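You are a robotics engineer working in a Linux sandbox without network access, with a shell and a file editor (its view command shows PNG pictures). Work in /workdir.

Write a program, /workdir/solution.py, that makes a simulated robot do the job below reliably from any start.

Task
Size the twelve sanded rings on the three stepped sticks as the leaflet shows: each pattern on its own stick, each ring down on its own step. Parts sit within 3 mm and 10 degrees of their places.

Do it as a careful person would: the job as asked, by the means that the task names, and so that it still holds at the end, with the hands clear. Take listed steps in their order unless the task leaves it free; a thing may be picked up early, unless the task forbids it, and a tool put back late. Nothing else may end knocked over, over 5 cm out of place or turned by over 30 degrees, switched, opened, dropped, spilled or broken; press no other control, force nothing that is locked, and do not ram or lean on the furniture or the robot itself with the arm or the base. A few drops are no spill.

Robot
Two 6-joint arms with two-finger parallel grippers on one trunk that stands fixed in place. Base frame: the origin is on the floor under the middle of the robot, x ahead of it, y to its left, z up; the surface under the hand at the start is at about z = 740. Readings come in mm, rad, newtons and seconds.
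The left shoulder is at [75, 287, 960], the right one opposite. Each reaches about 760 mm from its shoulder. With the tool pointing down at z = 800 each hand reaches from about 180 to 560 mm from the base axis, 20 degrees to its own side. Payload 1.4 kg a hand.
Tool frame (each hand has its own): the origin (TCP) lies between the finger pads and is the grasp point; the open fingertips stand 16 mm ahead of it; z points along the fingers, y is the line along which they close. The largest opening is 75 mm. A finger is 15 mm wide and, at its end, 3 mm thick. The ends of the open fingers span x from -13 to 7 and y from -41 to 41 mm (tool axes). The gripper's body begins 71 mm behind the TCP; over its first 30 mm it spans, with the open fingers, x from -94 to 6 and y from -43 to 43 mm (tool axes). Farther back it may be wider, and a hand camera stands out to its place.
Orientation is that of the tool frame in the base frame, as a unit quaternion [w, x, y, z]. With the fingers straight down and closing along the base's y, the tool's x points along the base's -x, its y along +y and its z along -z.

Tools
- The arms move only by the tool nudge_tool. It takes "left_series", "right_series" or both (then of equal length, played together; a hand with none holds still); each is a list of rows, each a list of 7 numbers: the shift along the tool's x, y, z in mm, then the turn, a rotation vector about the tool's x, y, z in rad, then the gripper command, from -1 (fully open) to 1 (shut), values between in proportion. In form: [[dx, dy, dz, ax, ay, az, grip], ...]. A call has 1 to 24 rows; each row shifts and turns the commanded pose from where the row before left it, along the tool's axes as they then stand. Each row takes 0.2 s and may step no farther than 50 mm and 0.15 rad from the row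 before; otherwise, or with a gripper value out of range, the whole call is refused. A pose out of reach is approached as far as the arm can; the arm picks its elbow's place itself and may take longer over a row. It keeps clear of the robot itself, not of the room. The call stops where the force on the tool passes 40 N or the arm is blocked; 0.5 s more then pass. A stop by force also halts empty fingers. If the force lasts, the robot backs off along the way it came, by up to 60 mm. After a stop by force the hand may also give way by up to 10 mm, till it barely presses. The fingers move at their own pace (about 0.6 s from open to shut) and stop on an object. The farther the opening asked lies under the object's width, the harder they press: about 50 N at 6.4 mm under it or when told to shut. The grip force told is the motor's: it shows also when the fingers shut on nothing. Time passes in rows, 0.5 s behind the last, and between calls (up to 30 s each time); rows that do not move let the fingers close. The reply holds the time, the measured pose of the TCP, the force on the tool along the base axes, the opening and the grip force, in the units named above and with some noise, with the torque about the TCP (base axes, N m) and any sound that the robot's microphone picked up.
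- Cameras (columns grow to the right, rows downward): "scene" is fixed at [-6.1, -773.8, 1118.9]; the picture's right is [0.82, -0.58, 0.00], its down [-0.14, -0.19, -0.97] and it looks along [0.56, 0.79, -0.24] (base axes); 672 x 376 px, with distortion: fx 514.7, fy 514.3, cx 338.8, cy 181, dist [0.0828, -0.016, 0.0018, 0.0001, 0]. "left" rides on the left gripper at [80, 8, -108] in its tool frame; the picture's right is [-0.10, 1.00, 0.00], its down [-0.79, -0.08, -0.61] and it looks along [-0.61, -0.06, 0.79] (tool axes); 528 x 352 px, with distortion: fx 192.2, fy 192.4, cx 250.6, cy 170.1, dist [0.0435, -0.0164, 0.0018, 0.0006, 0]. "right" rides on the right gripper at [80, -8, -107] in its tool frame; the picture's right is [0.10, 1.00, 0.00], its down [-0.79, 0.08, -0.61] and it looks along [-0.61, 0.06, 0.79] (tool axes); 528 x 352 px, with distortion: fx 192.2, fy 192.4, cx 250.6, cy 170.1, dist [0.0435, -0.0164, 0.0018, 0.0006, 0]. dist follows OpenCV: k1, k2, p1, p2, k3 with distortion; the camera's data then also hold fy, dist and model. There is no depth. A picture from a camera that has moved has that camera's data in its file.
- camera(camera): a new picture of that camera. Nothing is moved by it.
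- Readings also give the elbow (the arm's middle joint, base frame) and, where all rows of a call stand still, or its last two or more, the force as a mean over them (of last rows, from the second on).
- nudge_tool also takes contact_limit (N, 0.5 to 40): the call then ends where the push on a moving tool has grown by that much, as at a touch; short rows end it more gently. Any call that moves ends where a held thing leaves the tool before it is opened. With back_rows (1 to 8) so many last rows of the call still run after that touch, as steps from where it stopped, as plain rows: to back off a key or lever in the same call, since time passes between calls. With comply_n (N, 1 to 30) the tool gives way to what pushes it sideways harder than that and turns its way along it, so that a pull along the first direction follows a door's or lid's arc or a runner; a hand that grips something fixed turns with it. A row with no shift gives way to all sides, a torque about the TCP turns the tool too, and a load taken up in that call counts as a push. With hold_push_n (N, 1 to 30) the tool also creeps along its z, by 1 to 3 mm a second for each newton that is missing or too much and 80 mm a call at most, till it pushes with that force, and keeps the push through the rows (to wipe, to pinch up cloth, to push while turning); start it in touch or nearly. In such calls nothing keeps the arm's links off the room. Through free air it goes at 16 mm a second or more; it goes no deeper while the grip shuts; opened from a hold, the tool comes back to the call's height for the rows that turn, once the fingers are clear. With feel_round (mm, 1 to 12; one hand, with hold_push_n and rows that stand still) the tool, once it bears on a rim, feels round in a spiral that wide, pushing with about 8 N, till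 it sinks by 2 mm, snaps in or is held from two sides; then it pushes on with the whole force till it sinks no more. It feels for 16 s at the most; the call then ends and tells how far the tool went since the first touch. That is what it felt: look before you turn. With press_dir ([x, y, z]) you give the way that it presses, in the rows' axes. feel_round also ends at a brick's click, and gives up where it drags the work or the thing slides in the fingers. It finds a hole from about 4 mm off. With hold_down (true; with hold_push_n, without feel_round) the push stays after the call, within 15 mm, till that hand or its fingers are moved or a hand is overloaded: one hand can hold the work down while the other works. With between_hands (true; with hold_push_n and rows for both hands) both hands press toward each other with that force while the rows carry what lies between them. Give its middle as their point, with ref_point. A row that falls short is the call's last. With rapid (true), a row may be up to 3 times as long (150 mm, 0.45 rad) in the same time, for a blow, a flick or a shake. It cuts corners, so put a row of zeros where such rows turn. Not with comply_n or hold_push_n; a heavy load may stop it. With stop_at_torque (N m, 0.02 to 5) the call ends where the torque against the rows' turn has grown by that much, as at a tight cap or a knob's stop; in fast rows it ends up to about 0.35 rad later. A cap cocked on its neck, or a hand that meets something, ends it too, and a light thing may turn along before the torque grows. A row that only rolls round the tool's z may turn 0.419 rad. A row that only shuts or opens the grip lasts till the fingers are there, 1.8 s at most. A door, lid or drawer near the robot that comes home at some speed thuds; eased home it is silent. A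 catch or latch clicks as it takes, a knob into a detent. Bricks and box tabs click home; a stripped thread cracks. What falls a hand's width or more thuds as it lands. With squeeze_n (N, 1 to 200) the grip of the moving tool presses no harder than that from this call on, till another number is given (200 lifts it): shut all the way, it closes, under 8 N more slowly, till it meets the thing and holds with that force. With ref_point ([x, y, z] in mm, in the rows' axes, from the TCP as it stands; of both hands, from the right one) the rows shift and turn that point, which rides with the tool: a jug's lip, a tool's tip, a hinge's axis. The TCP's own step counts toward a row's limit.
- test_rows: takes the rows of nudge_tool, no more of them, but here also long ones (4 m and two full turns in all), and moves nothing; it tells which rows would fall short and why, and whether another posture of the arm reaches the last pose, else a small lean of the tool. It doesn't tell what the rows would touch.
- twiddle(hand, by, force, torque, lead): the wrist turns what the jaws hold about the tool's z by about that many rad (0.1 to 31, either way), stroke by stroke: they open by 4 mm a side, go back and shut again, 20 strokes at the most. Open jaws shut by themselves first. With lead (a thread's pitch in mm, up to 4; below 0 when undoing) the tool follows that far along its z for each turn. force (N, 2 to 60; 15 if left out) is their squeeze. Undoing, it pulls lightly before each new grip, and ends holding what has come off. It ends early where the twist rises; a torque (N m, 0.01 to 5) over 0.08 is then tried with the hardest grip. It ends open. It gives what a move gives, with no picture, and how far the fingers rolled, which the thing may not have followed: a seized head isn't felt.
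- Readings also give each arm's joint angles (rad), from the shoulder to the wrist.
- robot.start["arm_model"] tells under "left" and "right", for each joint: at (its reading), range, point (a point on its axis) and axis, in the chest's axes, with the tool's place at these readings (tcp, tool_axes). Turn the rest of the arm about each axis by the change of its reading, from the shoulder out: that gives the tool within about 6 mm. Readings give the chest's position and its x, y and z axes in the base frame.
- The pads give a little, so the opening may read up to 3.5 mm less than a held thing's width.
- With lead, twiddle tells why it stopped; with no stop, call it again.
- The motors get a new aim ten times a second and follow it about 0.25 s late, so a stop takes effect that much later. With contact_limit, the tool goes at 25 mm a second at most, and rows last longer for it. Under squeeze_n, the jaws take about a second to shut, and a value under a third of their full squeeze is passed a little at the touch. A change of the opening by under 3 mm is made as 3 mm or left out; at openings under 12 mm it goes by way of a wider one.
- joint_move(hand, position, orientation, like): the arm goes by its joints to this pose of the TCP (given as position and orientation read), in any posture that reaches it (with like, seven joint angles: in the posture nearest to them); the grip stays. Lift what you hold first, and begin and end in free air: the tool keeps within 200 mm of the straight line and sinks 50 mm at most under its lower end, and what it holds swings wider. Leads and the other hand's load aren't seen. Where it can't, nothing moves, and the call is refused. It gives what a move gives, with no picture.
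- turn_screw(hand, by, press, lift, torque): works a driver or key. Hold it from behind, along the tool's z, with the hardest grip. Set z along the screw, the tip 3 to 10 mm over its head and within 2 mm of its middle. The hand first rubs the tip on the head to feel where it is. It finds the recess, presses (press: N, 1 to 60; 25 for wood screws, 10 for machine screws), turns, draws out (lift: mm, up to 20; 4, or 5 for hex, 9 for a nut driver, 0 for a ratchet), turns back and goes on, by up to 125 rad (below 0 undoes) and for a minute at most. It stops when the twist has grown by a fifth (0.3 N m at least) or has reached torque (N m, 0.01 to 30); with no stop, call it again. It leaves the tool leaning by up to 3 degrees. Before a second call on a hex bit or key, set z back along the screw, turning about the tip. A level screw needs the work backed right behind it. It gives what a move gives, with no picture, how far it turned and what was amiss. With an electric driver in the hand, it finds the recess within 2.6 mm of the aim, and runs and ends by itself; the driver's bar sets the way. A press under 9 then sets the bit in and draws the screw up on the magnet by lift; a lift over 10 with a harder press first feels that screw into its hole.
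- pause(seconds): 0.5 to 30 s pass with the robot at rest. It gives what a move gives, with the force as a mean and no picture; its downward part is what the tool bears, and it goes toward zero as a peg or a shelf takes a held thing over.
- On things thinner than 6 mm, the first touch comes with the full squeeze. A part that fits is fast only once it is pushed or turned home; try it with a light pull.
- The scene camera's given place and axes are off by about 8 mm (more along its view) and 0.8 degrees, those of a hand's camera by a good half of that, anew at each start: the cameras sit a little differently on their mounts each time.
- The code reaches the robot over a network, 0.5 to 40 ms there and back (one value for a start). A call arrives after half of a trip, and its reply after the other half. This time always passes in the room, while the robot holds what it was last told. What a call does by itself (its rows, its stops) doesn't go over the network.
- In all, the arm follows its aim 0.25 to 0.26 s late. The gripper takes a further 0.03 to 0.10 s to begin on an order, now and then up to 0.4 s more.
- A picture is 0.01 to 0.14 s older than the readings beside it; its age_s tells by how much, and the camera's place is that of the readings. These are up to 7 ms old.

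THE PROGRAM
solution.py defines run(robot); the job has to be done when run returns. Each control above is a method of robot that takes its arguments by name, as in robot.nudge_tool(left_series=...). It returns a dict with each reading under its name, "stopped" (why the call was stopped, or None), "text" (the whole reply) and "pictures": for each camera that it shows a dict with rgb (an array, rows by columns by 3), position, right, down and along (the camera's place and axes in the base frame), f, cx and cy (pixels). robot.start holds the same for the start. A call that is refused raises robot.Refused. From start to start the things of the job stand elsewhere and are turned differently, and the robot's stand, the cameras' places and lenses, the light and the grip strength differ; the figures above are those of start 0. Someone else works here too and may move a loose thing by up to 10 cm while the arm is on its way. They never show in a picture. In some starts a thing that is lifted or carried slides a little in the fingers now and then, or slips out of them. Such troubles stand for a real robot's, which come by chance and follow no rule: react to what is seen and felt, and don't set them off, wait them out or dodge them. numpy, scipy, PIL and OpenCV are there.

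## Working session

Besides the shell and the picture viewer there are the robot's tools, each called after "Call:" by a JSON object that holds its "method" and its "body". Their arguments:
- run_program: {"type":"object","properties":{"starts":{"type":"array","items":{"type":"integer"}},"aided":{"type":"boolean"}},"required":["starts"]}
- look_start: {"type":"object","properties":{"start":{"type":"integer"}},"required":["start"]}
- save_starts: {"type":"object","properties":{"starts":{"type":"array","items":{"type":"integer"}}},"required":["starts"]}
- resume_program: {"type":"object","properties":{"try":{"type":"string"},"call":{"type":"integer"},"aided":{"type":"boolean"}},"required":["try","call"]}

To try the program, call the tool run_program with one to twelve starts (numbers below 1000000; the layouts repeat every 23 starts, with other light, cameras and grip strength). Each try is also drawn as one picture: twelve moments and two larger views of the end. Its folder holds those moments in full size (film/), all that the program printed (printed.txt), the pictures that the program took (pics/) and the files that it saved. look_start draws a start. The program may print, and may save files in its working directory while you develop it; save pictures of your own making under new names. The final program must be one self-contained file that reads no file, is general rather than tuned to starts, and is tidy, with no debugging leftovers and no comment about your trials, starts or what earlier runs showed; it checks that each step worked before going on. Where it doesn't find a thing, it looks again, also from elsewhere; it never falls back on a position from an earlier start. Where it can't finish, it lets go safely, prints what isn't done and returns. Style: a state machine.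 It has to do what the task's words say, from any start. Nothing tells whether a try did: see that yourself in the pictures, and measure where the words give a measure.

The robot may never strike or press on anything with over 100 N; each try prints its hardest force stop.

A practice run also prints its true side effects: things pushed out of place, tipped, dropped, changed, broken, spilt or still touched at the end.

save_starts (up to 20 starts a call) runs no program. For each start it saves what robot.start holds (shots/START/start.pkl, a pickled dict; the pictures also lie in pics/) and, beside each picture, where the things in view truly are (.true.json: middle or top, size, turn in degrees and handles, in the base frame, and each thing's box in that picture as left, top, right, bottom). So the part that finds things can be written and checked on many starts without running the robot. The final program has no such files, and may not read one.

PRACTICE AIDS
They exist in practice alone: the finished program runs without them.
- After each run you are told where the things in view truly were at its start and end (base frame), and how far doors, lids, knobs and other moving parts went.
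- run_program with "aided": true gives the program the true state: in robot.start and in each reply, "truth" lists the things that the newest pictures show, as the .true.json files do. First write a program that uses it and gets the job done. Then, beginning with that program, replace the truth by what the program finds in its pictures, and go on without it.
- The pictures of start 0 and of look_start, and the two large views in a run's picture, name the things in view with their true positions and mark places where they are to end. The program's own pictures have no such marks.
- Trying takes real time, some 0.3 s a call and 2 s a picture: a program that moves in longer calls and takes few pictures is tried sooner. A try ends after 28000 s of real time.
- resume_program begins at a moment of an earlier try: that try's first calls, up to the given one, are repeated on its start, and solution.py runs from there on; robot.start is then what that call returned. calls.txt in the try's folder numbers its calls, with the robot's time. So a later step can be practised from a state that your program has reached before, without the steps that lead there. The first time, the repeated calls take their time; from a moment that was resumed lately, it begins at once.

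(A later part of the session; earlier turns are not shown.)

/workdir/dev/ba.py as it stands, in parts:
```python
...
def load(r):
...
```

```bash
cd /workdir; cat src/b_rings.py; cat src/c_arm.py
```

```text
from a_core import *


# --------------------------------------------------------------------------------------- rings

RIM = 11.0
AROUND = np.arange(72) * np.pi / 36
AREA = (-430, 120, -430, 430)


def covered(shot, points):
    """Whether the stand or a stick is between the camera and each point."""
    boxes = [((STAND[0], STAND[2], 0), (STAND[1], STAND[3], STAND_TOP))]
    boxes += [((-11, y - 11, 0), (11, y + 11, TIP)) for y in STICK_Y]
    parts = (np.array(boxes)[:, :, None] - shot.p) / (points - shot.p + 1e-9)
    enter, leave = parts.min(1).max(-1), parts.max(1).min(-1)
    return ((enter < leave) & (enter < 1) & (leave > 0)).any(0)


def ridge(inner, outer):
    """How much a point looks like a rim, given how much brighter it is than both its sides."""
    return np.tanh((0.8 * np.minimum(inner, 1.5 * outer) + 0.2 * inner) / 0.1)


def likely_rims(shot, image, height, area):
    """Rough middles and radii of bright level circles at this height."""
    xs, ys = (np.arange(max(low, at - 320), min(high, at + 320))
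              for at, low, high in zip(shot.p, area[::2], area[1::2]))
    if min(len(xs), len(ys)) < 30:
        return []
    grid = np.stack(np.meshgrid(xs, ys, [height], indexing="ij"), -1)[:, :, 0]
    uv = shot.project(grid).astype(np.float32)
    seen = shot.shows(uv) & (np.linalg.norm(grid - shot.p, axis=-1) < 380)
    level, (by_x, by_y) = sample(image, uv), np.gradient(uv, axis=(0, 1))
    radii = np.array([8.9, 9.9, 10.9, 11.9])
    merit = np.zeros((len(radii),) + seen.shape, np.float32)
    for c, s, _ in radial(np.arange(12) * np.pi / 12).tolist():
        across = (c * by_y - s * by_x)[..., ::-1] * np.float32([1, -1])
        across *= 4 / (np.hypot(across[..., :1], across[..., 1:]) + 1e-6)
        below, above = level - sample(image, uv + across), level - sample(image, uv - across)
        for way, votes in ((1, ridge(below, above) * seen), (-1, ridge(above, below) * seen)):
            for layer, radius in zip(merit, radii):
                layer += np.roll(votes, (-round(way * radius * c), -round(way * radius * s)), (0, 1)) / 24
    best = merit.max(0)
    peaks = np.argwhere((best > 0.2) & (best == cv2.dilate(best, np.ones((15, 15)))))
    return [(grid[i, j], radii[merit[:, i, j].argmax()]) for i, j in peaks]


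def sharpness(shot, point):
    """Pixels per mm on a level surface at this point, along the line of sight."""
    return shot.f * (shot.p[2] - point[2]) / np.sum((shot.p - point) ** 2)


class Sighting:
    """A ring's rim fitted to one picture, and what that picture tells about the ring's pattern."""

    def __init__(self, shot, image, middle, radius):
        self.eye, self.middle, self.radius, self.located = shot.p, np.array(middle, float), radius, shot.located
        spokes, steps = radial(AROUND), np.arange(-8, 8.1, 0.5)
        for scale in (2.0, 1.5, 1.0, 1.0):
            points = self.middle + self.radius * spokes
            uv, across = shot.normals(points, np.cross(UP, spokes), spokes)
            clear = shot.shows(uv) & ~covered(shot, points)
            level = sample(image, uv[:, None] + steps[:, None] * across[:, None])
            crest = 2 * level[:, 8:-8] - level[:, 2:-14] - level[:, 14:-2]
            weight = np.maximum(crest - 0.5 * crest.max(1, keepdims=True), 0) ** 2 + 1e-9
            off = weight @ steps[8:-8] / weight.sum(1)
            slope = shot.slope(points, across)
            drift = np.c_[slope[:, :2], (slope * spokes).sum(1)]
            weighted = drift.T * clear * np.tanh(np.maximum(crest.max(1), 0) / 0.15) / (1 + (off / scale) ** 2)
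            step = np.linalg.solve(weighted @ drift + np.eye(3), weighted @ off)
            self.middle[:2] += step[:2]
            self.radius += step[2]
        self.shown, self.sharpness = clear.mean(), sharpness(shot, self.middle)
        self.merit = (ridge(level[:, 16] - level[:, 8], level[:, 16] - level[:, 24]) * clear).sum() / max(clear.sum(), 54)
        self.tint = np.median(shot.tints(points), 0)
        self.silver = self.tint[1] > -0.6 and 8 < self.radius < 12.8
        self.beads, self.beads_weight = self.find_beads(shot, image)
        self.stone, self.stone_strength, self.bare = self.find_stone(shot, *self.for_height(HEIGHTS[0]))

    def for_height(self, height):
        """The rim's middle and radius if the ring is this high."""
        scale = 1 + (RIM - height) / (self.eye[2] - self.middle[2])
        return self.eye + scale * (self.middle - self.eye), scale * self.radius

    def find_beads(self, shot, image):
        """How much brighter the near wall is at the beads than at the dark bands beside them."""
        middle, radius = self.for_height(HEIGHTS[1])
        sight = shot.p - middle
        spokes = radial(bearing(sight) + np.linspace(-1, 1, 25))
        points = (middle + (radius + WALL / 2) * spokes - np.array([4.0, 6.4, 8.7])[:, None, None] * UP).reshape(-1, 3)
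        uv = shot.project(points)
        upper, beads, lower = sample(image, uv).reshape(3, -1).mean(1)
        clear = (shot.shows(uv) & ~covered(shot, points)).all()
        return beads - max(upper, lower), clear * np.clip(shot.f * np.hypot(*sight[:2]) / (sight @ sight) - 1, 0, 1)

    def find_stone(self, shot, middle, radius):
        """The direction and strength of the bluest spot on the wall, and the sides plainly without one."""
        points = middle + (radius + 3.5) * radial(AROUND) - HEIGHTS[0] / 2 * UP
        blue = np.mean([shot.tints(points + shift * UP)[:, 0] for shift in (-1, 0, 1)], 0) - self.tint[0]
        weight = np.maximum(blue - 0.5 * blue.max(), 0)
        sight = shot.p - middle
        facing = radial(AROUND) @ sight > 0.3 * np.linalg.norm(sight)
        bare = facing & shot.shows(shot.project(points)) & ~covered(shot, points) & (blue < 0.08)
        return bearing(weight @ radial(AROUND)), blue.max(), bare & (np.linalg.norm(sight) < 290)


class Ring:
    """A loose ring and the evidence for its pattern and size."""

    def __init__(self, sighting):
        self.sightings, self.widths, self.earlier = [], [], np.zeros((3, 4))
        self.stone, self.stone_strength, self.bare = None, 0, np.zeros(len(AROUND), bool)
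        self.pattern, self.spot, self.shunned = 0, None, []
        self.add(sighting)

    def add(self, sighting):
        self.sightings.append(sighting)
        self.bare |= sighting.bare
        self.radius = sighting.radius + WALL / 2
        self.place()
        if sighting.stone_strength > max(0.16, 0.7 * self.stone_strength):
            self.stone, self.stone_strength = sighting.stone, sighting.stone_strength

    def place(self):
        """Takes the ring's foot from the latest sighting."""
        height = HEIGHTS[self.pattern]
        self.spot = self.sightings[-1].for_height(height)[0] - height * UP

    def carried(self, spot, swing):
        """Notes that the ring was set down at a spot, turned by swing."""
        self.earlier, self.sightings, self.shunned = self.looks(), [], []
        self.spot, self.stone_strength = spot, 0
        self.stone = None if self.stone is None else wrap(self.stone + swing)
        self.bare = np.roll(self.bare, round(swing / AROUND[1]))

    def facing(self):
        """Where the stone points, or else the middle of the sides not yet seen."""
        return bearing(~self.bare @ radial(AROUND)) if self.stone is None else self.stone

    def looks(self):
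        """How badly the rim and the wall fit each pattern and size."""
        costs, seen = self.earlier.copy(), self.sightings
        if not seen:
            return costs
        weights = np.array([s.sharpness ** 2 * (1 if s.located else 0.1) for s in seen])
        for pattern, height in enumerate(HEIGHTS):
            middles, radii = map(np.array, zip(*(s.for_height(height) for s in seen)))
            scatter = ((middles - weights @ middles / weights.sum()) ** 2).sum(1) * weights
            miss = weights @ radii / weights.sum() - (np.array(DIAMETERS) - WALL) / 2
            costs[pattern] += 2 * np.log1p(scatter / 0.6).sum() + np.minimum((miss / 0.25) ** 2, 20)
        costs[1] += np.clip(sum(s.beads_weight * (0.12 - s.beads) / 0.02 for s in seen), -10, 10)
        return np.minimum(costs - costs.min(), 20)

    def costs(self):
        """How badly all the evidence fits each pattern and size."""
        costs = self.looks()
        if self.stone is None:
            costs[0] += -np.log(1.03 - self.bare.mean()) + 10 * (self.bare.mean() > 0.93)
        else:
            costs[1:] += 25
        for width in self.widths:
            over = width - np.array(DIAMETERS)
            costs[1:] += 30 * (np.abs(over) > 1)
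            costs[0] += np.where(np.abs(over) <= 1, 0, np.where((over > 0) & (over < 5), 3, 30))
        return costs - costs.min()


class Bench:
    """The loose rings, kept up to date from each picture."""

    def __init__(self):
        self.rings = []

    def observe(self, shot, on_stand=False):
        image = cv2.GaussianBlur(np.log(shot.gray), (0, 0), 0.8)
        rims = likely_rims(shot, image, RIM, AREA) + (likely_rims(shot, image, STAND_TOP + RIM, STAND) if on_stand else [])
        found = [Sighting(shot, image, *rim) for rim in rims if sharpness(shot, rim[0]) > 0.7]
        found = sorted((s for s in found if s.silver and s.merit > 0.4 and s.shown > 0.7), key=lambda s: -s.merit)
        found = [s for i, s in enumerate(found) if all(np.linalg.norm(s.middle - t.middle) > 18 for t in found[:i])]
        for ring in list(self.rings):
            rim = ring.spot + RIM * UP
            near = [s for s in found if np.linalg.norm(s.middle - rim) < 10]
            wide = rim + (ring.radius + 4) * radial(AROUND)
            if near:
                ring.add(near[0])
                found.remove(near[0])
            elif sharpness(shot, rim) > 0.9 and (shot.shows(shot.project(wide)) & ~covered(shot, wide)).all():
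                self.rings.remove(ring)
        self.rings += [Ring(s) for s in found if s.merit > 0.55]

    def assign(self, slots):
        """Shares the rings out among the open (pattern, size) slots; gives {slot: (ring, cost)}."""
        if not self.rings:
            return {}
        costs = np.array([[table[slot] for slot in slots] for table in (ring.costs() for ring in self.rings)])
        doubt = [8 * max(0.8 - max((s.merit for s in ring.sightings), default=1), 0) for ring in self.rings]
        shares = {}
        for row, column in zip(*linear_sum_assignment(costs + np.array(doubt)[:, None])):
            ring = self.rings[row]
            ring.pattern, shares[slots[column]] = slots[column][0], (ring, costs[row, column])
            if ring.sightings:
                ring.place()
        return shares
from a_core import *


# ---------------------------------------------------------------------------------------- arms

class Blocked(Exception):
    """A move could not be made or finished."""


class Arm:
    """One arm, moved and read in the stand's frame; its errors and its friction are made up for."""

    FRICTION = np.array([2.5, 17, 7, 8, 4, 4]) / 1000
    STRAIGHT_ELBOW = 0.58
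    SQUEEZE = 12
    BEARING = 12

    def __init__(self, robot, side, locator):
        self.robot, self.side, self.locator = robot, side, locator
        self.sign = 1 if side == "left" else -1
        self.chain = Chain(robot.start, side)
        self.read(robot.start)
        self.aim, self.slack, self.grip = self.q, np.zeros(6), -1.0
        self.friction = np.array([-self.FRICTION, self.FRICTION])
        self.stuck, self.adrift = np.zeros(6), False
        p, R, motion = self.chain.forward(self.q)
        self.home_motion = motion[:3]
        shot = Shot(robot.start["pictures"][side])
        self.mount = (shot.p - p) @ R, R.T @ shot.R

    def read(self, reply):
        self.q = np.array(reply[self.side + "_joint angles"], float)[Chain.JOINTS]
        self.opening = float(reply[self.side + "_opening"])
        self.push = np.linalg.norm(reply[self.side + "_ft_force"])

    def forward(self, q):
        p, R, motion = self.locator.tool(self, q, self.slack)
        back = turn(-self.locator.stand[2] * UP)
        return within(p, self.locator.stand), back @ R, np.vstack([back @ motion[:3], back @ motion[3:]])

    def pose(self):
        """The pose (x, y, z, heading, tilt) that the hand has got to."""
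        p, R, _ = self.forward(self.q)
        heading = wrap(bearing(R[:, 1]) - np.pi / 2)
        pose = np.array([0, 0, 0, heading, np.arcsin(R[:, 2] @ radial(heading))])
        return np.r_[p - tool_at(pose)[0], pose[3:]]

    def outward(self, p):
        """The heading from the shoulder to a point."""
        return bearing(p[:3] - within(self.chain.points[0], self.locator.stand))

    def solve(self, pose, q=None):
        """The joint readings that put the hand at this pose, or None if it is out of reach."""
        def newton(forward, q, p, R):
            for _ in range(25):
                at, axes, motion = forward(q)
                miss = np.r_[p - at, 200 * turn_of(R @ axes.T)]
                if np.linalg.norm(miss) < 0.1:
                    return q
                motion = motion * np.repeat([[1], [200]], 3, 0)
                step = motion.T @ np.linalg.solve(motion @ motion.T + 30 * np.eye(6), miss)
                q = np.clip(q + step * min(1, 0.5 / np.abs(step).max()), low, high)
            return None

        low, high = self.chain.limits.T + [[0.08], [-0.08]]
        low[2] = self.STRAIGHT_ELBOW
        if q is None:
            q = np.r_[-self.sign * self.outward(pose), Locator.POSTURE[1:]]
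        q = newton(self.forward, q, *tool_at(pose))
        stretched = q is not None and q[2] < 1
        if stretched and newton(self.chain.forward, q, *self.locator.tool(self, q, self.slack)[:2]) is None:
            return None
        return q

    def move(self, *poses, opening=None, stride=30, rest=1):
        """Moves straight from pose to pose, stride mm a row."""
        path = [self.q]
        for start, end in zip((self.pose(),) + poses, poses):
            for pose in between(start, end, stride)[1:]:
                q = self.solve(pose, path[-1])
                path += [] if q is None else [q]
        if q is None:
            raise Blocked("a pose is out of reach")
        self.follow(path[1:], opening, rest)

    def settle(self, pose, tolerance=1.5, tries=5):
        """Mends a small miss, sparing the joints that would have to reverse; returns what is left."""
        (p, R), scale = tool_at(pose), np.repeat([1, 100], 3)
        for _ in range(tries):
            _, axes, motion = self.forward(self.q)
            if np.linalg.norm((self.pose() - pose)[:3]) < tolerance or self.push > self.BEARING:
                break
            reach = pose[:3] - p
            motion[:3] += np.cross(motion[3:].T, reach).T
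            motion, miss = motion * scale[:, None], np.r_[(pose - self.pose())[:3], turn_of(R @ axes.T)] * scale
            way, cost = self.aim - self.q - self.friction.mean(0), np.full(6, 60.0)
            for _ in range(3):
                step = np.linalg.solve(motion.T @ motion + np.diag(cost ** 2), motion.T @ miss)
                cost = np.where(step * way < 0, 60 + 3.5e6 * self.FRICTION ** 2, cost)
            self.follow([self.q + step], rest=2)
        return (self.pose() - pose)[:3]

    def fingers(self, opening):
        """Opens or shuts the fingers where the hand is; returns the opening they come to."""
        self.follow([], opening, rest=4 if opening else 7)
        return self.opening

    def follow(self, path, opening=None, rest=1):
        """Runs through the joint readings, aiming ahead of each by the joints' friction."""
        if opening is not None:
            self.grip = float(np.clip(1 - opening / 37.5, -1, 1))
        before, slack, aims = self.q, self.slack, [self.aim]
        q, lead, extra = before, self.aim - before, self.stuck
        low, high = self.friction.mean(0) + np.outer([-0.4, 0.4], self.friction[1] - self.friction[0])
        for target in path:
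            lead = np.clip(lead + 600 * self.FRICTION * (target - q),
                           np.minimum(lead + np.minimum(extra, 0), low), np.maximum(lead + np.maximum(extra, 0), high))
            aims.append(target + np.clip(lead, -self.FRICTION - 0.025, self.FRICTION + 0.025))
            q, extra, slack = target, 0, np.clip(slack + (target - q) / 0.003, -1, 1)
        poses, rows = [self.chain.forward(aim) for aim in aims], []
        for (p0, R0, _), (p1, R1, _) in zip(poses, poses[1:]):
            swing = turn_of(R0.T @ R1)
            parts = int(max(np.linalg.norm(p1 - p0) / 49, np.linalg.norm(swing) / 0.148)) + 1
            rows += [[*((p1 - p0) @ R0 @ turn(swing * k / parts) / parts), *(swing / parts)] for k in range(parts)]
        rows = [[float(x) for x in row] + [self.grip] for row in rows + [[0] * 6] * rest]
        for first in range(0, len(rows), 24):
            reply = self.robot.nudge_tool(**{self.side + "_series": rows[first:first + 24]}, squeeze_n=self.SQUEEZE)
            self.read(reply)
            if reply["stopped"] or "out of reach" in reply["text"]:
                self.aim, self.adrift = self.q, not reply["stopped"]
                raise Blocked("the arm was stopped" if reply["stopped"] else "the arm fell short")
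        self.aim, self.slack = aims[-1], slack
        if path:
            asked, moved = q - before, self.q - before
            self.stuck = 0.3 * self.FRICTION * np.sign(asked) * (np.abs(asked) > 0.001) * (moved * asked < 0.3 * asked ** 2)
            if np.abs(asked).max() < 0.04 * len(rows):
                slid = np.array([[-1], [1]]) * moved * (moved * slack > 0) > 0.006
                self.friction += 0.15 * slid * np.clip(self.aim - self.q - self.friction, -0.01, 0.01)

    def anchor(self):
        """Makes the commanded pose known again after a move that fell short."""
        if self.adrift:
            p, R, _ = self.chain.forward(self.q)
            x, y, z, w = Rotation.from_matrix(R).as_quat().tolist()
            self.aim, self.adrift = self.q, False
            self.read(self.robot.joint_move(hand=self.side, position=(p + BENCH * UP).tolist(), orientation=[w, x, y, z],
                                            like=np.insert(self.q, 2, 0).tolist()))

    def picture(self):
        return Shot(self.robot.camera(camera=self.side)["pictures"][self.side])

    def look(self):
        """A new picture with its true pose, and with the gripper masked out."""
        shot = self.picture()
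        shot.p, shot.R = self.mount
        outward, mirror = np.array([0, self.opening / 2, 0]), np.array([1, self.sign, 1])
        finger = np.vstack([FINGER, [[6.5, 25, -50], [6.5, 25.5, -66], [6.5, 0, -84], [-75, 2, -70]]]) + outward
        shot.hide(finger)
        shot.hide(finger * [1, -1, 1])
        shot.hide((np.array([[6.5, y, z] for y in (-35.5, 24) for z in (-64, -74)]) + outward) * mirror)
        shot.hide(np.array([[6.5, y, z] for y in (-35, 41) for z in (-73, -110)]) * mirror)
        shot.located = self.locator.locate(self, shot)
        shot.p, shot.R = within(shot.p, self.locator.stand), turn(-self.locator.stand[2] * UP) @ shot.R
        return shot

    def calibrate(self, views):
        """Finds the camera's true seat on the hand from pictures of the fingers at known openings."""
        spans = [(0.35, 0.95, 6), (0.08, 0.92, 6), (0.2, 0.8, 4), (0.5, 0.5, 1), (0.12, 0.9, 6), (0.08, 0.9, 8)]
        brights = [(0, -1, 0)] * 3 + [(0.6, 0, 0.8)] + [(0, 1, 0)] * 2
        marks = np.array([(a + part * (b - a), unit(b - a), bright)
                          for a, b, span, bright in zip(FINGER, FINGER[1:], spans, brights)
                          for part in np.linspace(*span)])
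        (p, R), change = self.mount, np.zeros(6)
        stiffness = np.diag(1 / np.array([2.5, 3.5, 8, 0.005, 0.005, 0.005]) ** 2)
        for reach in (24, 16, 10, 6, 4, 4):
            information, pull, misses = stiffness.copy(), -stiffness @ change, []
            for shot, opening in views:
                shot.p, shot.R = p + R @ change[:3], R @ turn(change[3:])
                finger = marks + [[0, opening / 2, 0], [0, 0, 0], [0, 0, 0]]
                points, along, bright = np.vstack([finger, finger * [1, -1, 1]]).transpose(1, 0, 2)
                found, across, off = shot.edges(points, along, bright, reach)
                slope = shot.slope(points[found], across)
                drift = -np.hstack([slope @ R, np.cross(points[found] - shot.p, slope) @ R])
                weighted = drift.T / (0.25 + reach ** 2 / 360 + off ** 2 / 4)
                information, pull = information + weighted @ drift, pull + weighted @ off
                misses += list(np.abs(off))
            change += np.linalg.solve(information, pull)
        if np.sum(np.array(misses) < 1) < 1.2 * len(marks) * len(views):
            return False
        self.mount = p + R @ change[:3], R @ turn(change[3:])
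        return True
```

```bash
cd /workdir; cat dev/spy.py dev/build.py dev/replay2.py dev/common.py
```

```text
import pickle,time
np.set_printoptions(precision=1,suppress=True,linewidth=170)
class Spy:
    def __init__(s,r): s.r=r; s.start=r.start; s.Refused=r.Refused; s.log=[('start',{},r.start)]; s.T={}; s.note(r.start)
    def note(s,o):
        for t in o.get('truth',[]): s.T[t['name']]=t
        if 'left_position' in o: s.last=o
    def __getattr__(s,n):
        def f(**k):
            o=getattr(s.r,n)(**k); s.log.append((n,k,o)); s.note(o); return o
        return f
def run(robot):
    r=Spy(robot); f=open('log.txt','w')
    def say(*a): print(len(r.log)-1,*a,file=f,flush=True)
    try: experiment(r,say)
    finally: pickle.dump(r.log,open('log.pkl','wb'))
"""python3 dev/build.py [extra dev files...] : builds solution.py from src (+ dev extras)"""
import sys,re,os
parts=[p for p in ['src/a_core.py','src/b_rings.py','src/c_arm.py','src/d_job.py'] if os.path.exists('/workdir/'+p)]+sys.argv[1:]
out=[]
for p in parts:
    s=open('/workdir/'+p).read()
    s=re.sub(r'^from (a_core|b_rings|c_arm|d_job) import \*\n','',s,flags=re.M)
    out.append(s.strip('\n'))
open('/workdir/solution.py','w').write('\n\n\n'.join(out)+'\n')
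compile(open('/workdir/solution.py').read(),'solution.py','exec'); print('built',sum(o.count('\n')+3 for o in out),'lines')
"""replays a spy log (any job): located shots in the stand frame + truth at that time; cached as shots.pkl"""
from common import *
from c_arm import *
import os
class Fake:
    def __init__(s,start): s.start=start
    def camera(s,camera): return s.now
def replay(run):
    L=pickle.load(open(f'/workdir/runs/{run}/log.pkl','rb')); fk=Fake(L[0][2]); lo=Locator(); arms={h:Arm(fk,h,lo) for h in ('left','right')}
    T={}; S=[]; cal={h:[] for h in arms}
    for i,(n,k,o) in enumerate(L):
        for t in o.get('truth',[]):
            if 'band' in t['name'] or 'turq' in t['name']: T[t['name']]=t
        if 'left_position' in o:
            for h,a in arms.items(): q=a.q; a.read(o); a.slack=np.clip(a.slack+(a.q-q)/0.003,-1,1)
        if n=='camera' and k['camera']!='scene':
            a=arms[k['camera']]; fk.now=o
            if len(cal[a.side])<2:
                cal[a.side].append((a.picture(),a.opening))
                if len(cal[a.side])==2: a.calibrate(cal[a.side])
                continue
            s=a.look()
            if not lo.known: lo.search(0,[s],(0,0),(110,150),6); lo.known=[0]; s=a.look()
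            s.i=i; s.side=a.side; s.T=dict(T); s.tool=a.pose(); s.opening=a.opening; S.append(s)
            if len(S)==4: lo.search(1,S[1:],(70,0),(45,180),5); lo.known=[0,1]
    st=np.array([min((625,675),key=lambda x:abs(x-lo.stand[0])),min((-60,-10,40,90),key=lambda x:abs(x-lo.stand[1])),740.])
    allT={}
    for s in S[::-1]: allT.update(s.T)
    for s in S:
        s.T={n:dict(t,c=np.array(t['centre'])-st-(2*radial(np.radians(t['yaw']-90)) if 'turq' in n else 0)) for n,t in {**allT,**s.T}.items()}
    return S
def shots(run):
    f=f'/workdir/runs/{run}/shots.pkl'
    if not os.path.exists(f):
        if run[:3] in ('005','006'):
            S,T,st,lf=cached(run)
            for n,t in T.items(): t['c']=t['c']-(2*radial(np.radians(t['yaw']-90)) if 'turq' in n else 0)
            for s in S: s.T=T
        else: S=replay(run)
        for s in S: s.gray=None
        pickle.dump(S,open(f,'wb'))
    S=pickle.load(open(f,'rb'))
    for s in S: s.gray=cv2.cvtColor(s.rgb,cv2.COLOR_RGB2GRAY).astype(np.float32)+15
    return S
def crop(s,c,half=20,px=120):
    """view of a ring, upright, at constant scale"""
    v=unit(c-s.p); r=unit(np.cross(v,UP)); u=np.cross(r,v); g=np.linspace(-half,half,px)
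    return sample(s.rgb,s.project(c+g[None,:,None]*r-g[:,None,None]*u))[...,::-1].copy()
ALL=RUNS+['008_start0','008_start2']
if __name__=='__main__':
    for r in sys.argv[1:] or ALL: S=shots(r); print(r,len(S),sum(s.located for s in S))
import sys,pickle; sys.path.insert(0,'/workdir/src')
from a_core import *
np.set_printoptions(precision=2,suppress=True,linewidth=170)
RUNS=['006_start%d'%i for i in (2,7,9,10,15,16,20,22)]+['005_start%d'%i for i in (0,1,3,21)]
def show(ims,cols=3,scale=1.0):
    from mont import mont
    mont(ims,cols,scale,False)
def upright(shot,pts=(),cols=((0,0,255),(255,0,0),(0,200,0),(0,255,255))):
    im=shot.rgb[...,::-1].copy()
    for P,c in zip(pts,cols):
        for u in shot.project(np.reshape(P,(-1,3))): cv2.circle(im,(int(round(u[0])),int(round(u[1]))),2,c,-1)
    return im[::-1,::-1].copy()
def cached(r):
    S,T,st,lf=pickle.load(open(f'/workdir/runs/{r}/cache.pkl','rb'))
    for s in S: s.gray=cv2.cvtColor(s.rgb,cv2.COLOR_RGB2GRAY).astype(np.float32)+15; s.p=within(s.p-BENCH*UP,st); s.R=turn(-st[2]*UP)@s.R@np.diag([-1.,-1,1])
    for t in T.values(): t['c']=within(np.array(t['centre'])-BENCH*UP,st)
    return S,T,st,lf
```

```bash
cd /workdir; cat dev/x1.py; cat dev/v6.py; cat dev/mont.py
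```

```text
def experiment(r,say):
    d=np.radians; lo=Locator()
    A={h:Arm(r,h,lo) for h in ('left','right')}
    def go(a,p,R,opening=None,stride=30,**k):
        path=a.line(np.array(p,float),R,stride)
        if path is None: say('unreachable',p); return False
        ok=a.follow(path,opening,**k)
        if not ok: say('stopped',r.last['stopped'])
        return ok
    def base(p): return within(p-BENCH*UP,lo.stand)
    def park(a): go(a,base([280,380*a.sign,1000]),attitude(0,d(10)))
    def settle(a,p,R,tag,n=4,**k):
        E=[]
        for i in range(n):
            e=a.pose()[0]-p; E.append(e)
            if np.abs(e).max()<0.7: break
            go(a,p,R,stride=10,**k)
        say(tag,'errors',*E,a.pose()[0]-p,'rot',np.degrees(turn_of(a.pose()[1]@R.T)),'F',r.last[a.side+'_ft_force'])
    for a in A.values():
        park(a); go(a,base([400,380*a.sign,1050]),attitude(0,d(65)),rest=2); v=[(a.picture(),a.opening)]
        a.follow([],25,rest=5); v.append((a.picture(),a.opening)); say('cal',a.calibrate(v)); a.follow([],75); park(a)
    a=A['right']; go(a,base([400,-250,930]),attitude(d(10),d(10)),rest=2); s=a.look()
    say(lo.search(0,[s],(0,0),(110,150),6),lo.stand); lo.known=[0]; S=[]
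    for a in (A['right'],A['left']):
        for p,y,t in [([400,200,930],-10,10),([400,0,900],-15,10),([500,100,900],-15,30)]:
            go(a,base([p[0],p[1]*a.sign,p[2]]),attitude(d(y*a.sign),d(t)),rest=2); s=a.look(); S.append(s); say(s.located,lo.stand)
        if len(lo.known)==1:
            say(lo.search(1,S,(70,0),(45,180),5)); lo.known=[0,1]
        park(a)
    st=np.array([min((625,675),key=lambda x:abs(x-lo.stand[0])),min((-60,-10,40,90),key=lambda x:abs(x-lo.stand[1])),740.])
    names={'plain':'plain band','beaded':'beaded band','stone':'turquoise ring'}; last=None
    for k,size in enumerate(('largest','large','medium','small')):
        for pat in ('stone','beaded','plain'):
            nm=size+' '+names[pat]; pos=lambda: np.array(r.T[nm]['centre'])-st
            c=pos()*[1,1,0]; stick=np.array([0,STICK_Y[pat],0.]); plan=None
            def hold(c,h,t): return c-radial(np.array(h))*(16*np.sin(t)-6.2*np.cos(t))+UP*(16*np.cos(t)+6.2*np.sin(t)+1.5),attitude(h,t)
            for t in d([40,45,48]):
                for a in sorted(A.values(),key=lambda a:-a.sign*(stick[1]+st[1])):
                    h1,h2=a.outward(c),a.outward(stick)
                    if plan is None and all(a.solve(*hold(*x,t)) is not None for x in ((c+UP*45,h1),(stick+UP*142,h2))): plan=a,t,h1,h2
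            if plan is None: say(nm,'no plan',c); continue
            a,t,h1,h2=plan; say('==',nm,c,a.side,np.degrees([t,h1,h2]))
            if last is not None and last is not a: park(last)
            last=a; op=DIAMETERS[k]+14
            p,R=hold(c+UP*150,h1,t)
            go(a,p,R,op); go(a,*hold(c+UP*35,h1,t),rest=2); s=a.look(); c=pos()*[1,1,0]
            go(a,*hold(c+UP*8,h1,t),stride=12); settle(a,*hold(c+UP*8,h1,t),'low',2); settle(a,*hold(c,h1,t),'grasp'); s=a.look(); say('located',s.located,a.pose()[0]-hold(c,h1,t)[0])
            a.follow([],0,rest=7,squeeze_n=12); say('opening',a.opening,r.last[a.side+'_grip_force'],pos()-c)
            go(a,*hold(c+UP*30,h1,t),stride=10,rest=2); s=a.look(); say('lifted',a.opening,r.T[nm],(pos()-a.pose()[0])@a.pose()[1])
            go(a,*hold(c+UP*142,h1,t)); go(a,*hold(stick+UP*142,h2,t)); settle(a,*hold(stick+UP*138,h2,t),'above'); s=a.look()
            say('located',s.located,'ring',pos()-stick,r.T[nm]['tilt'],r.T[nm]['yaw']); settle(a,*hold(stick+UP*135,h2,t),'above2')
            for z in (110,SEATS[k]+15,SEATS[k]+2):
                go(a,*hold(stick+UP*z,h2,t),stride=6,rest=2); s=a.look()
                say('down',z,'err',a.pose()[0]-hold(stick+UP*z,h2,t)[0],'ring',pos()-stick,r.T[nm]['tilt'],'F',r.last[a.side+'_ft_force'],a.opening)
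            a.follow([],op,rest=5); p,R=a.pose(); go(a,p-45*radial(np.array(h2))+UP*10,R,stride=15,rest=2); s=a.look()
            say('released',pos()-stick,r.T[nm]['tilt'],r.T[nm]['yaw'])
            p,R=a.pose(); go(a,[p[0],p[1],170],R)
    park(last)
from replay2 import *
from b_rings import *
slots=list(product(range(3),range(4))); PN=('turquoise ring','beaded band','plain band')
for r in RUNS:
    B=Bench(); S=shots(r)
    for s in S: B.observe(s)
    A=B.assign(slots); T=S[0].T; bad=[]; mg=[]; E=[]; st=[]
    for (p,k),(ring,c) in A.items():
        t=T[SIZES[k]+' '+PN[p]]; e=np.linalg.norm(ring.spot[:2]-t['c'][:2]); C=ring.costs(); own=C[p,k]; C[p,k]=99; mg.append(C.min()-own); E.append(e)
        if e>5: bad.append((SIZES[k],PATTERNS[p]))
        if p==0: st.append(('?' if ring.stone is None else '')+'%.0f'%np.degrees(wrap(ring.facing()-np.radians(t['yaw']-90))))
    print(r,len(B.rings),'bad',bad,'err %.1f'%max(E),'margins',np.sort(mg)[:4],st)
import cv2, numpy as np, sys, glob
def mont(ims,cols=3,scale=1.0,flip=True,labels=None,out='/workdir/v/a.png'):
    L=[]
    for i,im in enumerate(ims):
        if flip: im=im[::-1,::-1]
        im=cv2.resize(np.ascontiguousarray(im),None,fx=scale,fy=scale,interpolation=cv2.INTER_CUBIC)
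        if labels is not None: cv2.putText(im,str(labels[i]),(3,12),0,0.45,(0,255,255),1)
        L.append(im)
    H=max(x.shape[0] for x in L); W=max(x.shape[1] for x in L)
    L=[np.pad(x,((0,H-x.shape[0]),(0,W-x.shape[1]),(0,0))) for x in L]
    while len(L)%cols: L.append(L[0]*0)
    cv2.imwrite(out,np.vstack([np.hstack(L[i:i+cols]) for i in range(0,len(L),cols)]))
if __name__=='__main__':
    fs=sys.argv[3:]
    mont([cv2.imread(f) for f in fs],int(sys.argv[1]),float(sys.argv[2]),labels=[f.split('/')[-1] for f in fs])
```

View /workdir/start0/pics/000_scene.png

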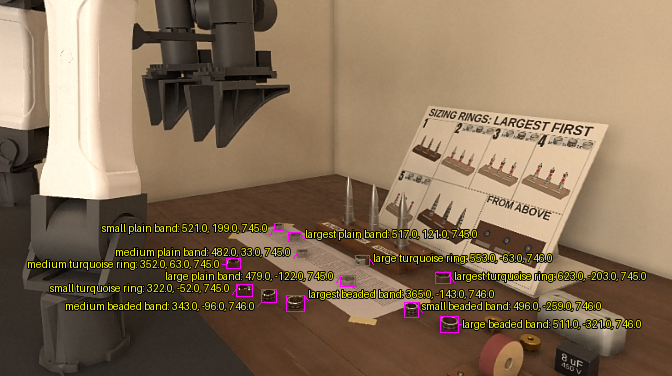

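```bash
cd /workdir; ls runs/008_start0 runs/008_start0/film; ls shots | head -30; ls shots/0 shots/0/pics; python3 - <<'E'
import json,glob
f=glob.glob('/workdir/shots/0/pics/*scene*.true.json')[0]
d=json.load(open(f))
for t in (d if isinstance(d,list) else d.get('things',d)): print(t)
E
```

```text
runs/008_start0:
calls.txt
film
film.png
log.pkl
log.txt
pics
printed.txt
shots.pkl
solution.py

runs/008_start0/film:
00_0s.png
01_24s.png
02_47s.png
03_81s.png
04_103s.png
05_128s.png
06_163s.png
07_202s.png
08_249s.png
09_342s.png
10_427s.png
11_516s.png
0
1
10
11
12
13
14
15
16
17
18
19
2
20
21
22
3
4
5
6
7
8
9
shots/0:
pics
start.pkl

shots/0/pics:
000_left.json
000_left.png
000_left.true.json
000_right.json
000_right.png
000_right.true.json
000_scene.json
000_scene.png
000_scene.true.json
{'name': 'largest plain band', 'centre': [517.0, 121.0, 745.0], 'size': [25.0, 25.0, 10.0], 'yaw': 99.0, 'tilt': 0, 'foot_top_z': [740.0, 750.0], 'box': [288, 232, 301, 241]}
{'name': 'large plain band', 'centre': [479.0, -122.0, 745.0], 'size': [23.0, 23.0, 10.0], 'yaw': 105.0, 'tilt': 0, 'foot_top_z': [740.0, 750.0], 'box': [340, 275, 355, 286]}
{'name': 'medium plain band', 'centre': [482.0, 33.0, 745.0], 'size': [21.0, 21.0, 10.0], 'yaw': -5.0, 'tilt': 0, 'foot_top_z': [740.0, 750.0], 'box': [297, 249, 307, 257]}
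{'name': 'small plain band', 'centre': [521.0, 199.0, 745.0], 'size': [19.0, 19.0, 10.0], 'yaw': -5.0, 'tilt': 0, 'foot_top_z': [740.0, 750.0], 'box': [274, 223, 283, 230]}
{'name': 'largest beaded band', 'centre': [365.0, -143.0, 746.0], 'size': [25.0, 25.0, 12.0], 'yaw': 76.0, 'tilt': 0, 'foot_top_z': [740.0, 752.0], 'box': [286, 295, 304, 311]}
{'name': 'large beaded band', 'centre': [511.0, -321.0, 746.0], 'size': [23.0, 23.0, 12.0], 'yaw': -103.0, 'tilt': 0, 'foot_top_z': [740.0, 752.0], 'box': [440, 316, 458, 332]}
{'name': 'medium beaded band', 'centre': [343.0, -96.0, 746.0], 'size': [21.0, 21.0, 12.0], 'yaw': 87.0, 'tilt': 0, 'foot_top_z': [740.0, 752.0], 'box': [261, 289, 276, 302]}
{'name': 'small beaded band', 'centre': [496.0, -259.0, 746.0], 'size': [19.0, 19.0, 12.0], 'yaw': 173.0, 'tilt': 0, 'foot_top_z': [740.0, 752.0], 'box': [404, 302, 418, 317]}
{'name': 'largest turquoise ring', 'centre': [623.0, -203.0, 745.0], 'size': [25.0, 29.0, 11.0], 'yaw': 110.0, 'tilt': 0, 'foot_top_z': [740.0, 751.0], 'box': [435, 272, 450, 283]}
{'name': 'large turquoise ring', 'centre': [553.0, -63.0, 746.0], 'size': [23.0, 27.0, 11.0], 'yaw': -72.0, 'tilt': 2, 'foot_top_z': [740.0, 752.0], 'box': [355, 255, 369, 265]}
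{'name': 'medium turquoise ring', 'centre': [352.0, 63.0, 745.0], 'size': [21.0, 25.0, 11.0], 'yaw': -132.0, 'tilt': 0, 'foot_top_z': [740.0, 751.0], 'box': [226, 258, 240, 268]}
{'name': 'small turquoise ring', 'centre': [322.0, -52.0, 745.0], 'size': [19.0, 23.0, 11.0], 'yaw': 62.0, 'tilt': 0, 'foot_top_z': [740.0, 751.0], 'box': [236, 284, 252, 296]}
```

View /workdir/runs/008_start0/film.png

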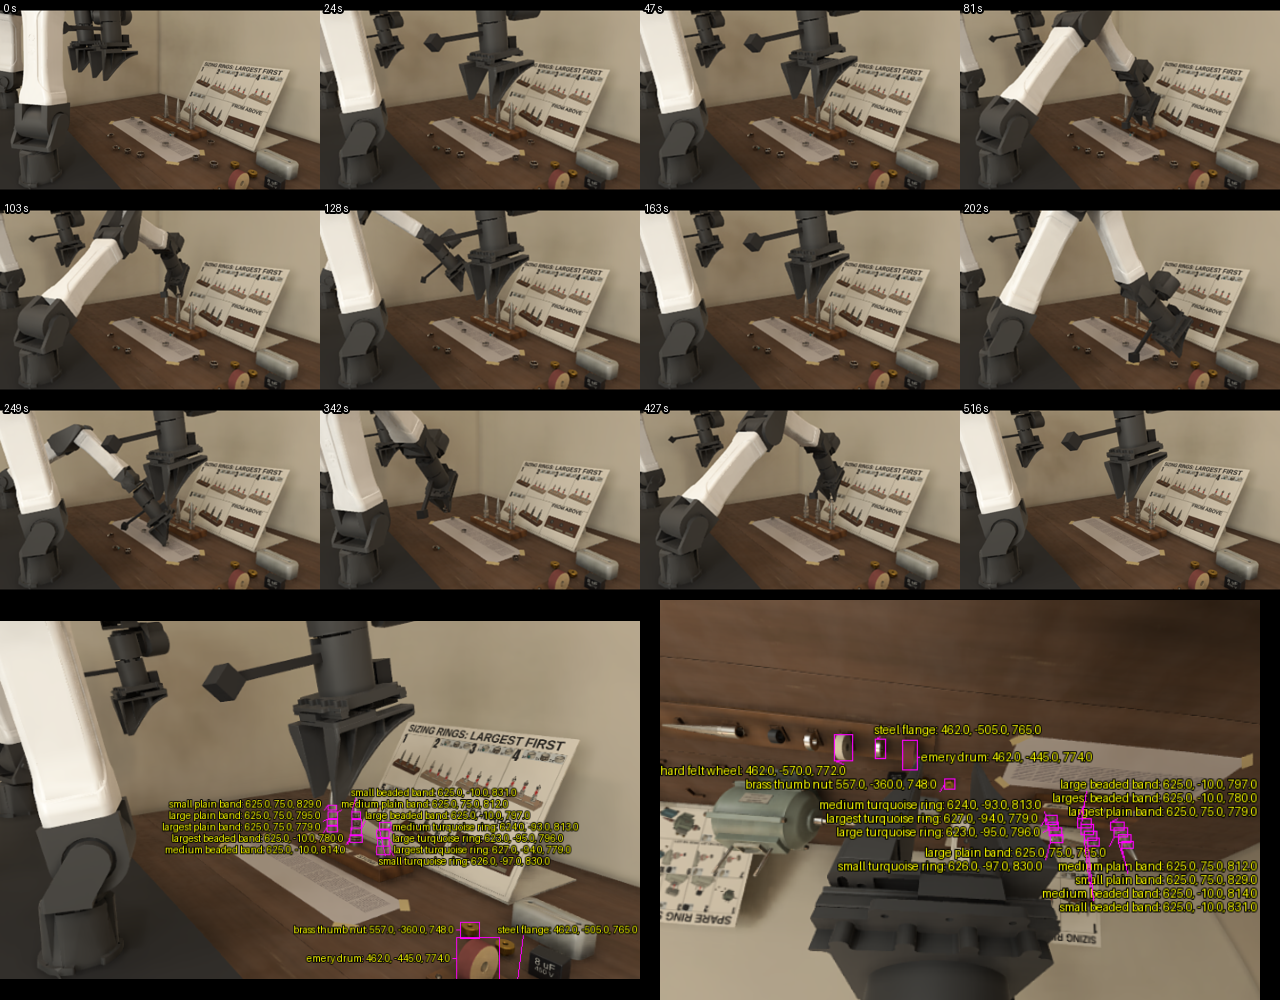

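```bash
cd /workdir; cat runs/008_start0/printed.txt | head -20; grep -E "==|released|down|opening" runs/008_start0/log.txt | cut -c1-170 | head -40
```

```text
30 == largest turquoise ring [  -2. -193.    0.] right [40.  10.3 20.4]
40 opening 25.1 13.7 [0. 1. 6.]
53 down 110 err [-1.2 -0.9  2.1] ring [ -1.   1. 118.] 0 F [0.4, 0.4, 1.2] 25.1
55 down 47.0 err [1.  0.7 2.1] ring [ 1.  1. 56.] 1 F [0.7, 0.3, 2.8] 25.1
57 down 34.0 err [ 1.5 -1.1  1.6] ring [ 2.  1. 43.] 1 F [0.9, 0.3, 1.4] 25.1
60 released [ 2.  1. 39.] 0 120.0
61 == largest beaded band [-260. -133.    0.] right [45.  28.1 27.6]
72 opening 25.0 12.9 [ 0. -1.  6.]
87 down 110 err [-1.6 -0.8 -1.9] ring [ -3.  -2. 113.] 1 F [0.3, 0.1, 0.4] 25.0
89 down 47.0 err [0.7 1.1 1.7] ring [ 0.  0. 54.] 1 F [0.7, 0.3, 1.5] 25.0
91 down 34.0 err [ 1.6 -0.8  1.6] ring [ 0.  0. 41.] 1 F [0.6, 0.1, 0.3] 25.0
94 released [ 0.  0. 40.] 0 76.0
95 == largest plain band [-108.  131.    0.] left [ 40.  -20.7 -21.2]
105 opening 25.3 8.0 [ 0. -1.  5.]
117 down 110 err [1.4 0.3 4.6] ring [  2.  -1. 120.] 1 F [-0.1, -0.2, 0.4] 25.3
119 down 47.0 err [ 0.1 -0.2  2. ] ring [ 0.  0. 54.] 6 F [-0.1, 0.4, 1.2] 25.2
121 down 34.0 err [-0.1  0.4  8.8] ring [ 0.  0. 49.] 6 F [-1.4, 0.0, 4.0] 25.2
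124 released [ 0.  0. 39.] 0 94.0
125 == large turquoise ring [-72. -53.   0.] right [40.  26.3 20.5]
138 opening 23.2 10.0 [0. 1. 6.]
149 down 110 err [ 0.2 -1.   1.4] ring [  2.   0. 118.] 1 F [-0.7, 0.3, 0.3] 23.1
151 down 65.0 err [-1.2 -1.5  0.7] ring [-1.  0. 72.] 6 F [-0.1, -0.4, 0.2] 23.0
153 down 52.0 err [-1.4 -0.5  7. ] ring [-1.  0. 67.] 6 F [-1.9, -0.4, 5.2] 23.0
156 released [-2.  0. 56.] 1 -70.0
157 == large beaded band [-114. -311.    0.] right [45.  -1.9 27.7]
168 opening 23.1 13.6 [0. 0. 6.]
183 down 110 err [-0.  -1.1 -1.3] ring [  0.   0. 115.] 0 F [-3.7, -2.1, 0.8] 23.1
185 down 65.0 err [ 0.6 -0.2  1.5] ring [ 1.  0. 73.] 1 F [0.5, -0.5, 2.6] 23.0
187 down 52.0 err [0.2 1.  6.8] ring [ 0.  0. 66.] 5 F [-1.5, -1.0, 3.8] 23.1
190 released [ 0.  0. 57.] 1 -72.0
191 == large plain band [-146. -112.    0.] left [ 40.  -44.8 -21.2]
204 opening 23.2 9.4 [1. 1. 5.]
219 down 110 err [1.4 0.5 2. ] ring [  2.   0. 117.] 0 F [0.0, -0.4, 0.7] 23.2
221 down 65.0 err [-0.4  0.4  1.2] ring [ 0.  0. 72.] 1 F [-1.1, 0.5, 2.1] 23.2
223 down 52.0 err [-0.3 -0.1 -0. ] ring [ 0.  0. 58.] 3 F [0.6, 0.3, 1.0] 23.2
226 released [ 0.  0. 55.] 1 132.0
227 == medium turquoise ring [-273.   73.    0.] right [40.  51.8 20.5]
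240 opening 24.6 11.5 [ 0. -1.  6.]
255 down 110 err [1.5 0.9 3.6] ring [ -3.  -1. 117.] 2 F [0.4, 0.3, 1.3] 24.6
257 down 83.0 err [3.1 2.3 3. ] ring [-1.  1. 90.] 4 F [-1.1, 0.1, 3.2] 24.6
```

```bash
cd /workdir; ls v; ls runs/004_start0/pics | head -40; ls runs/003_start3/pics | head
```

```text
a.png
b.png
front.png
g0.png
g1.png
leaf.png
stick.png
top.png
000_left.json
000_left.png
000_right.json
000_right.png
000_scene.json
000_scene.png
003_right.json
003_right.png
006_right.json
006_right.png
008_right.json
008_right.png
010_right.json
010_right.png
012_right.json
012_right.png
015_right.json
015_right.png
017_right.json
017_right.png
019_right.json
019_right.png
021_right.json
021_right.png
024_right.json
024_right.png
026_right.json
026_right.png
028_right.json
028_right.png
029_scene.json
029_scene.png
000_left.json
000_left.png
000_right.json
000_right.png
000_scene.json
000_scene.png
```

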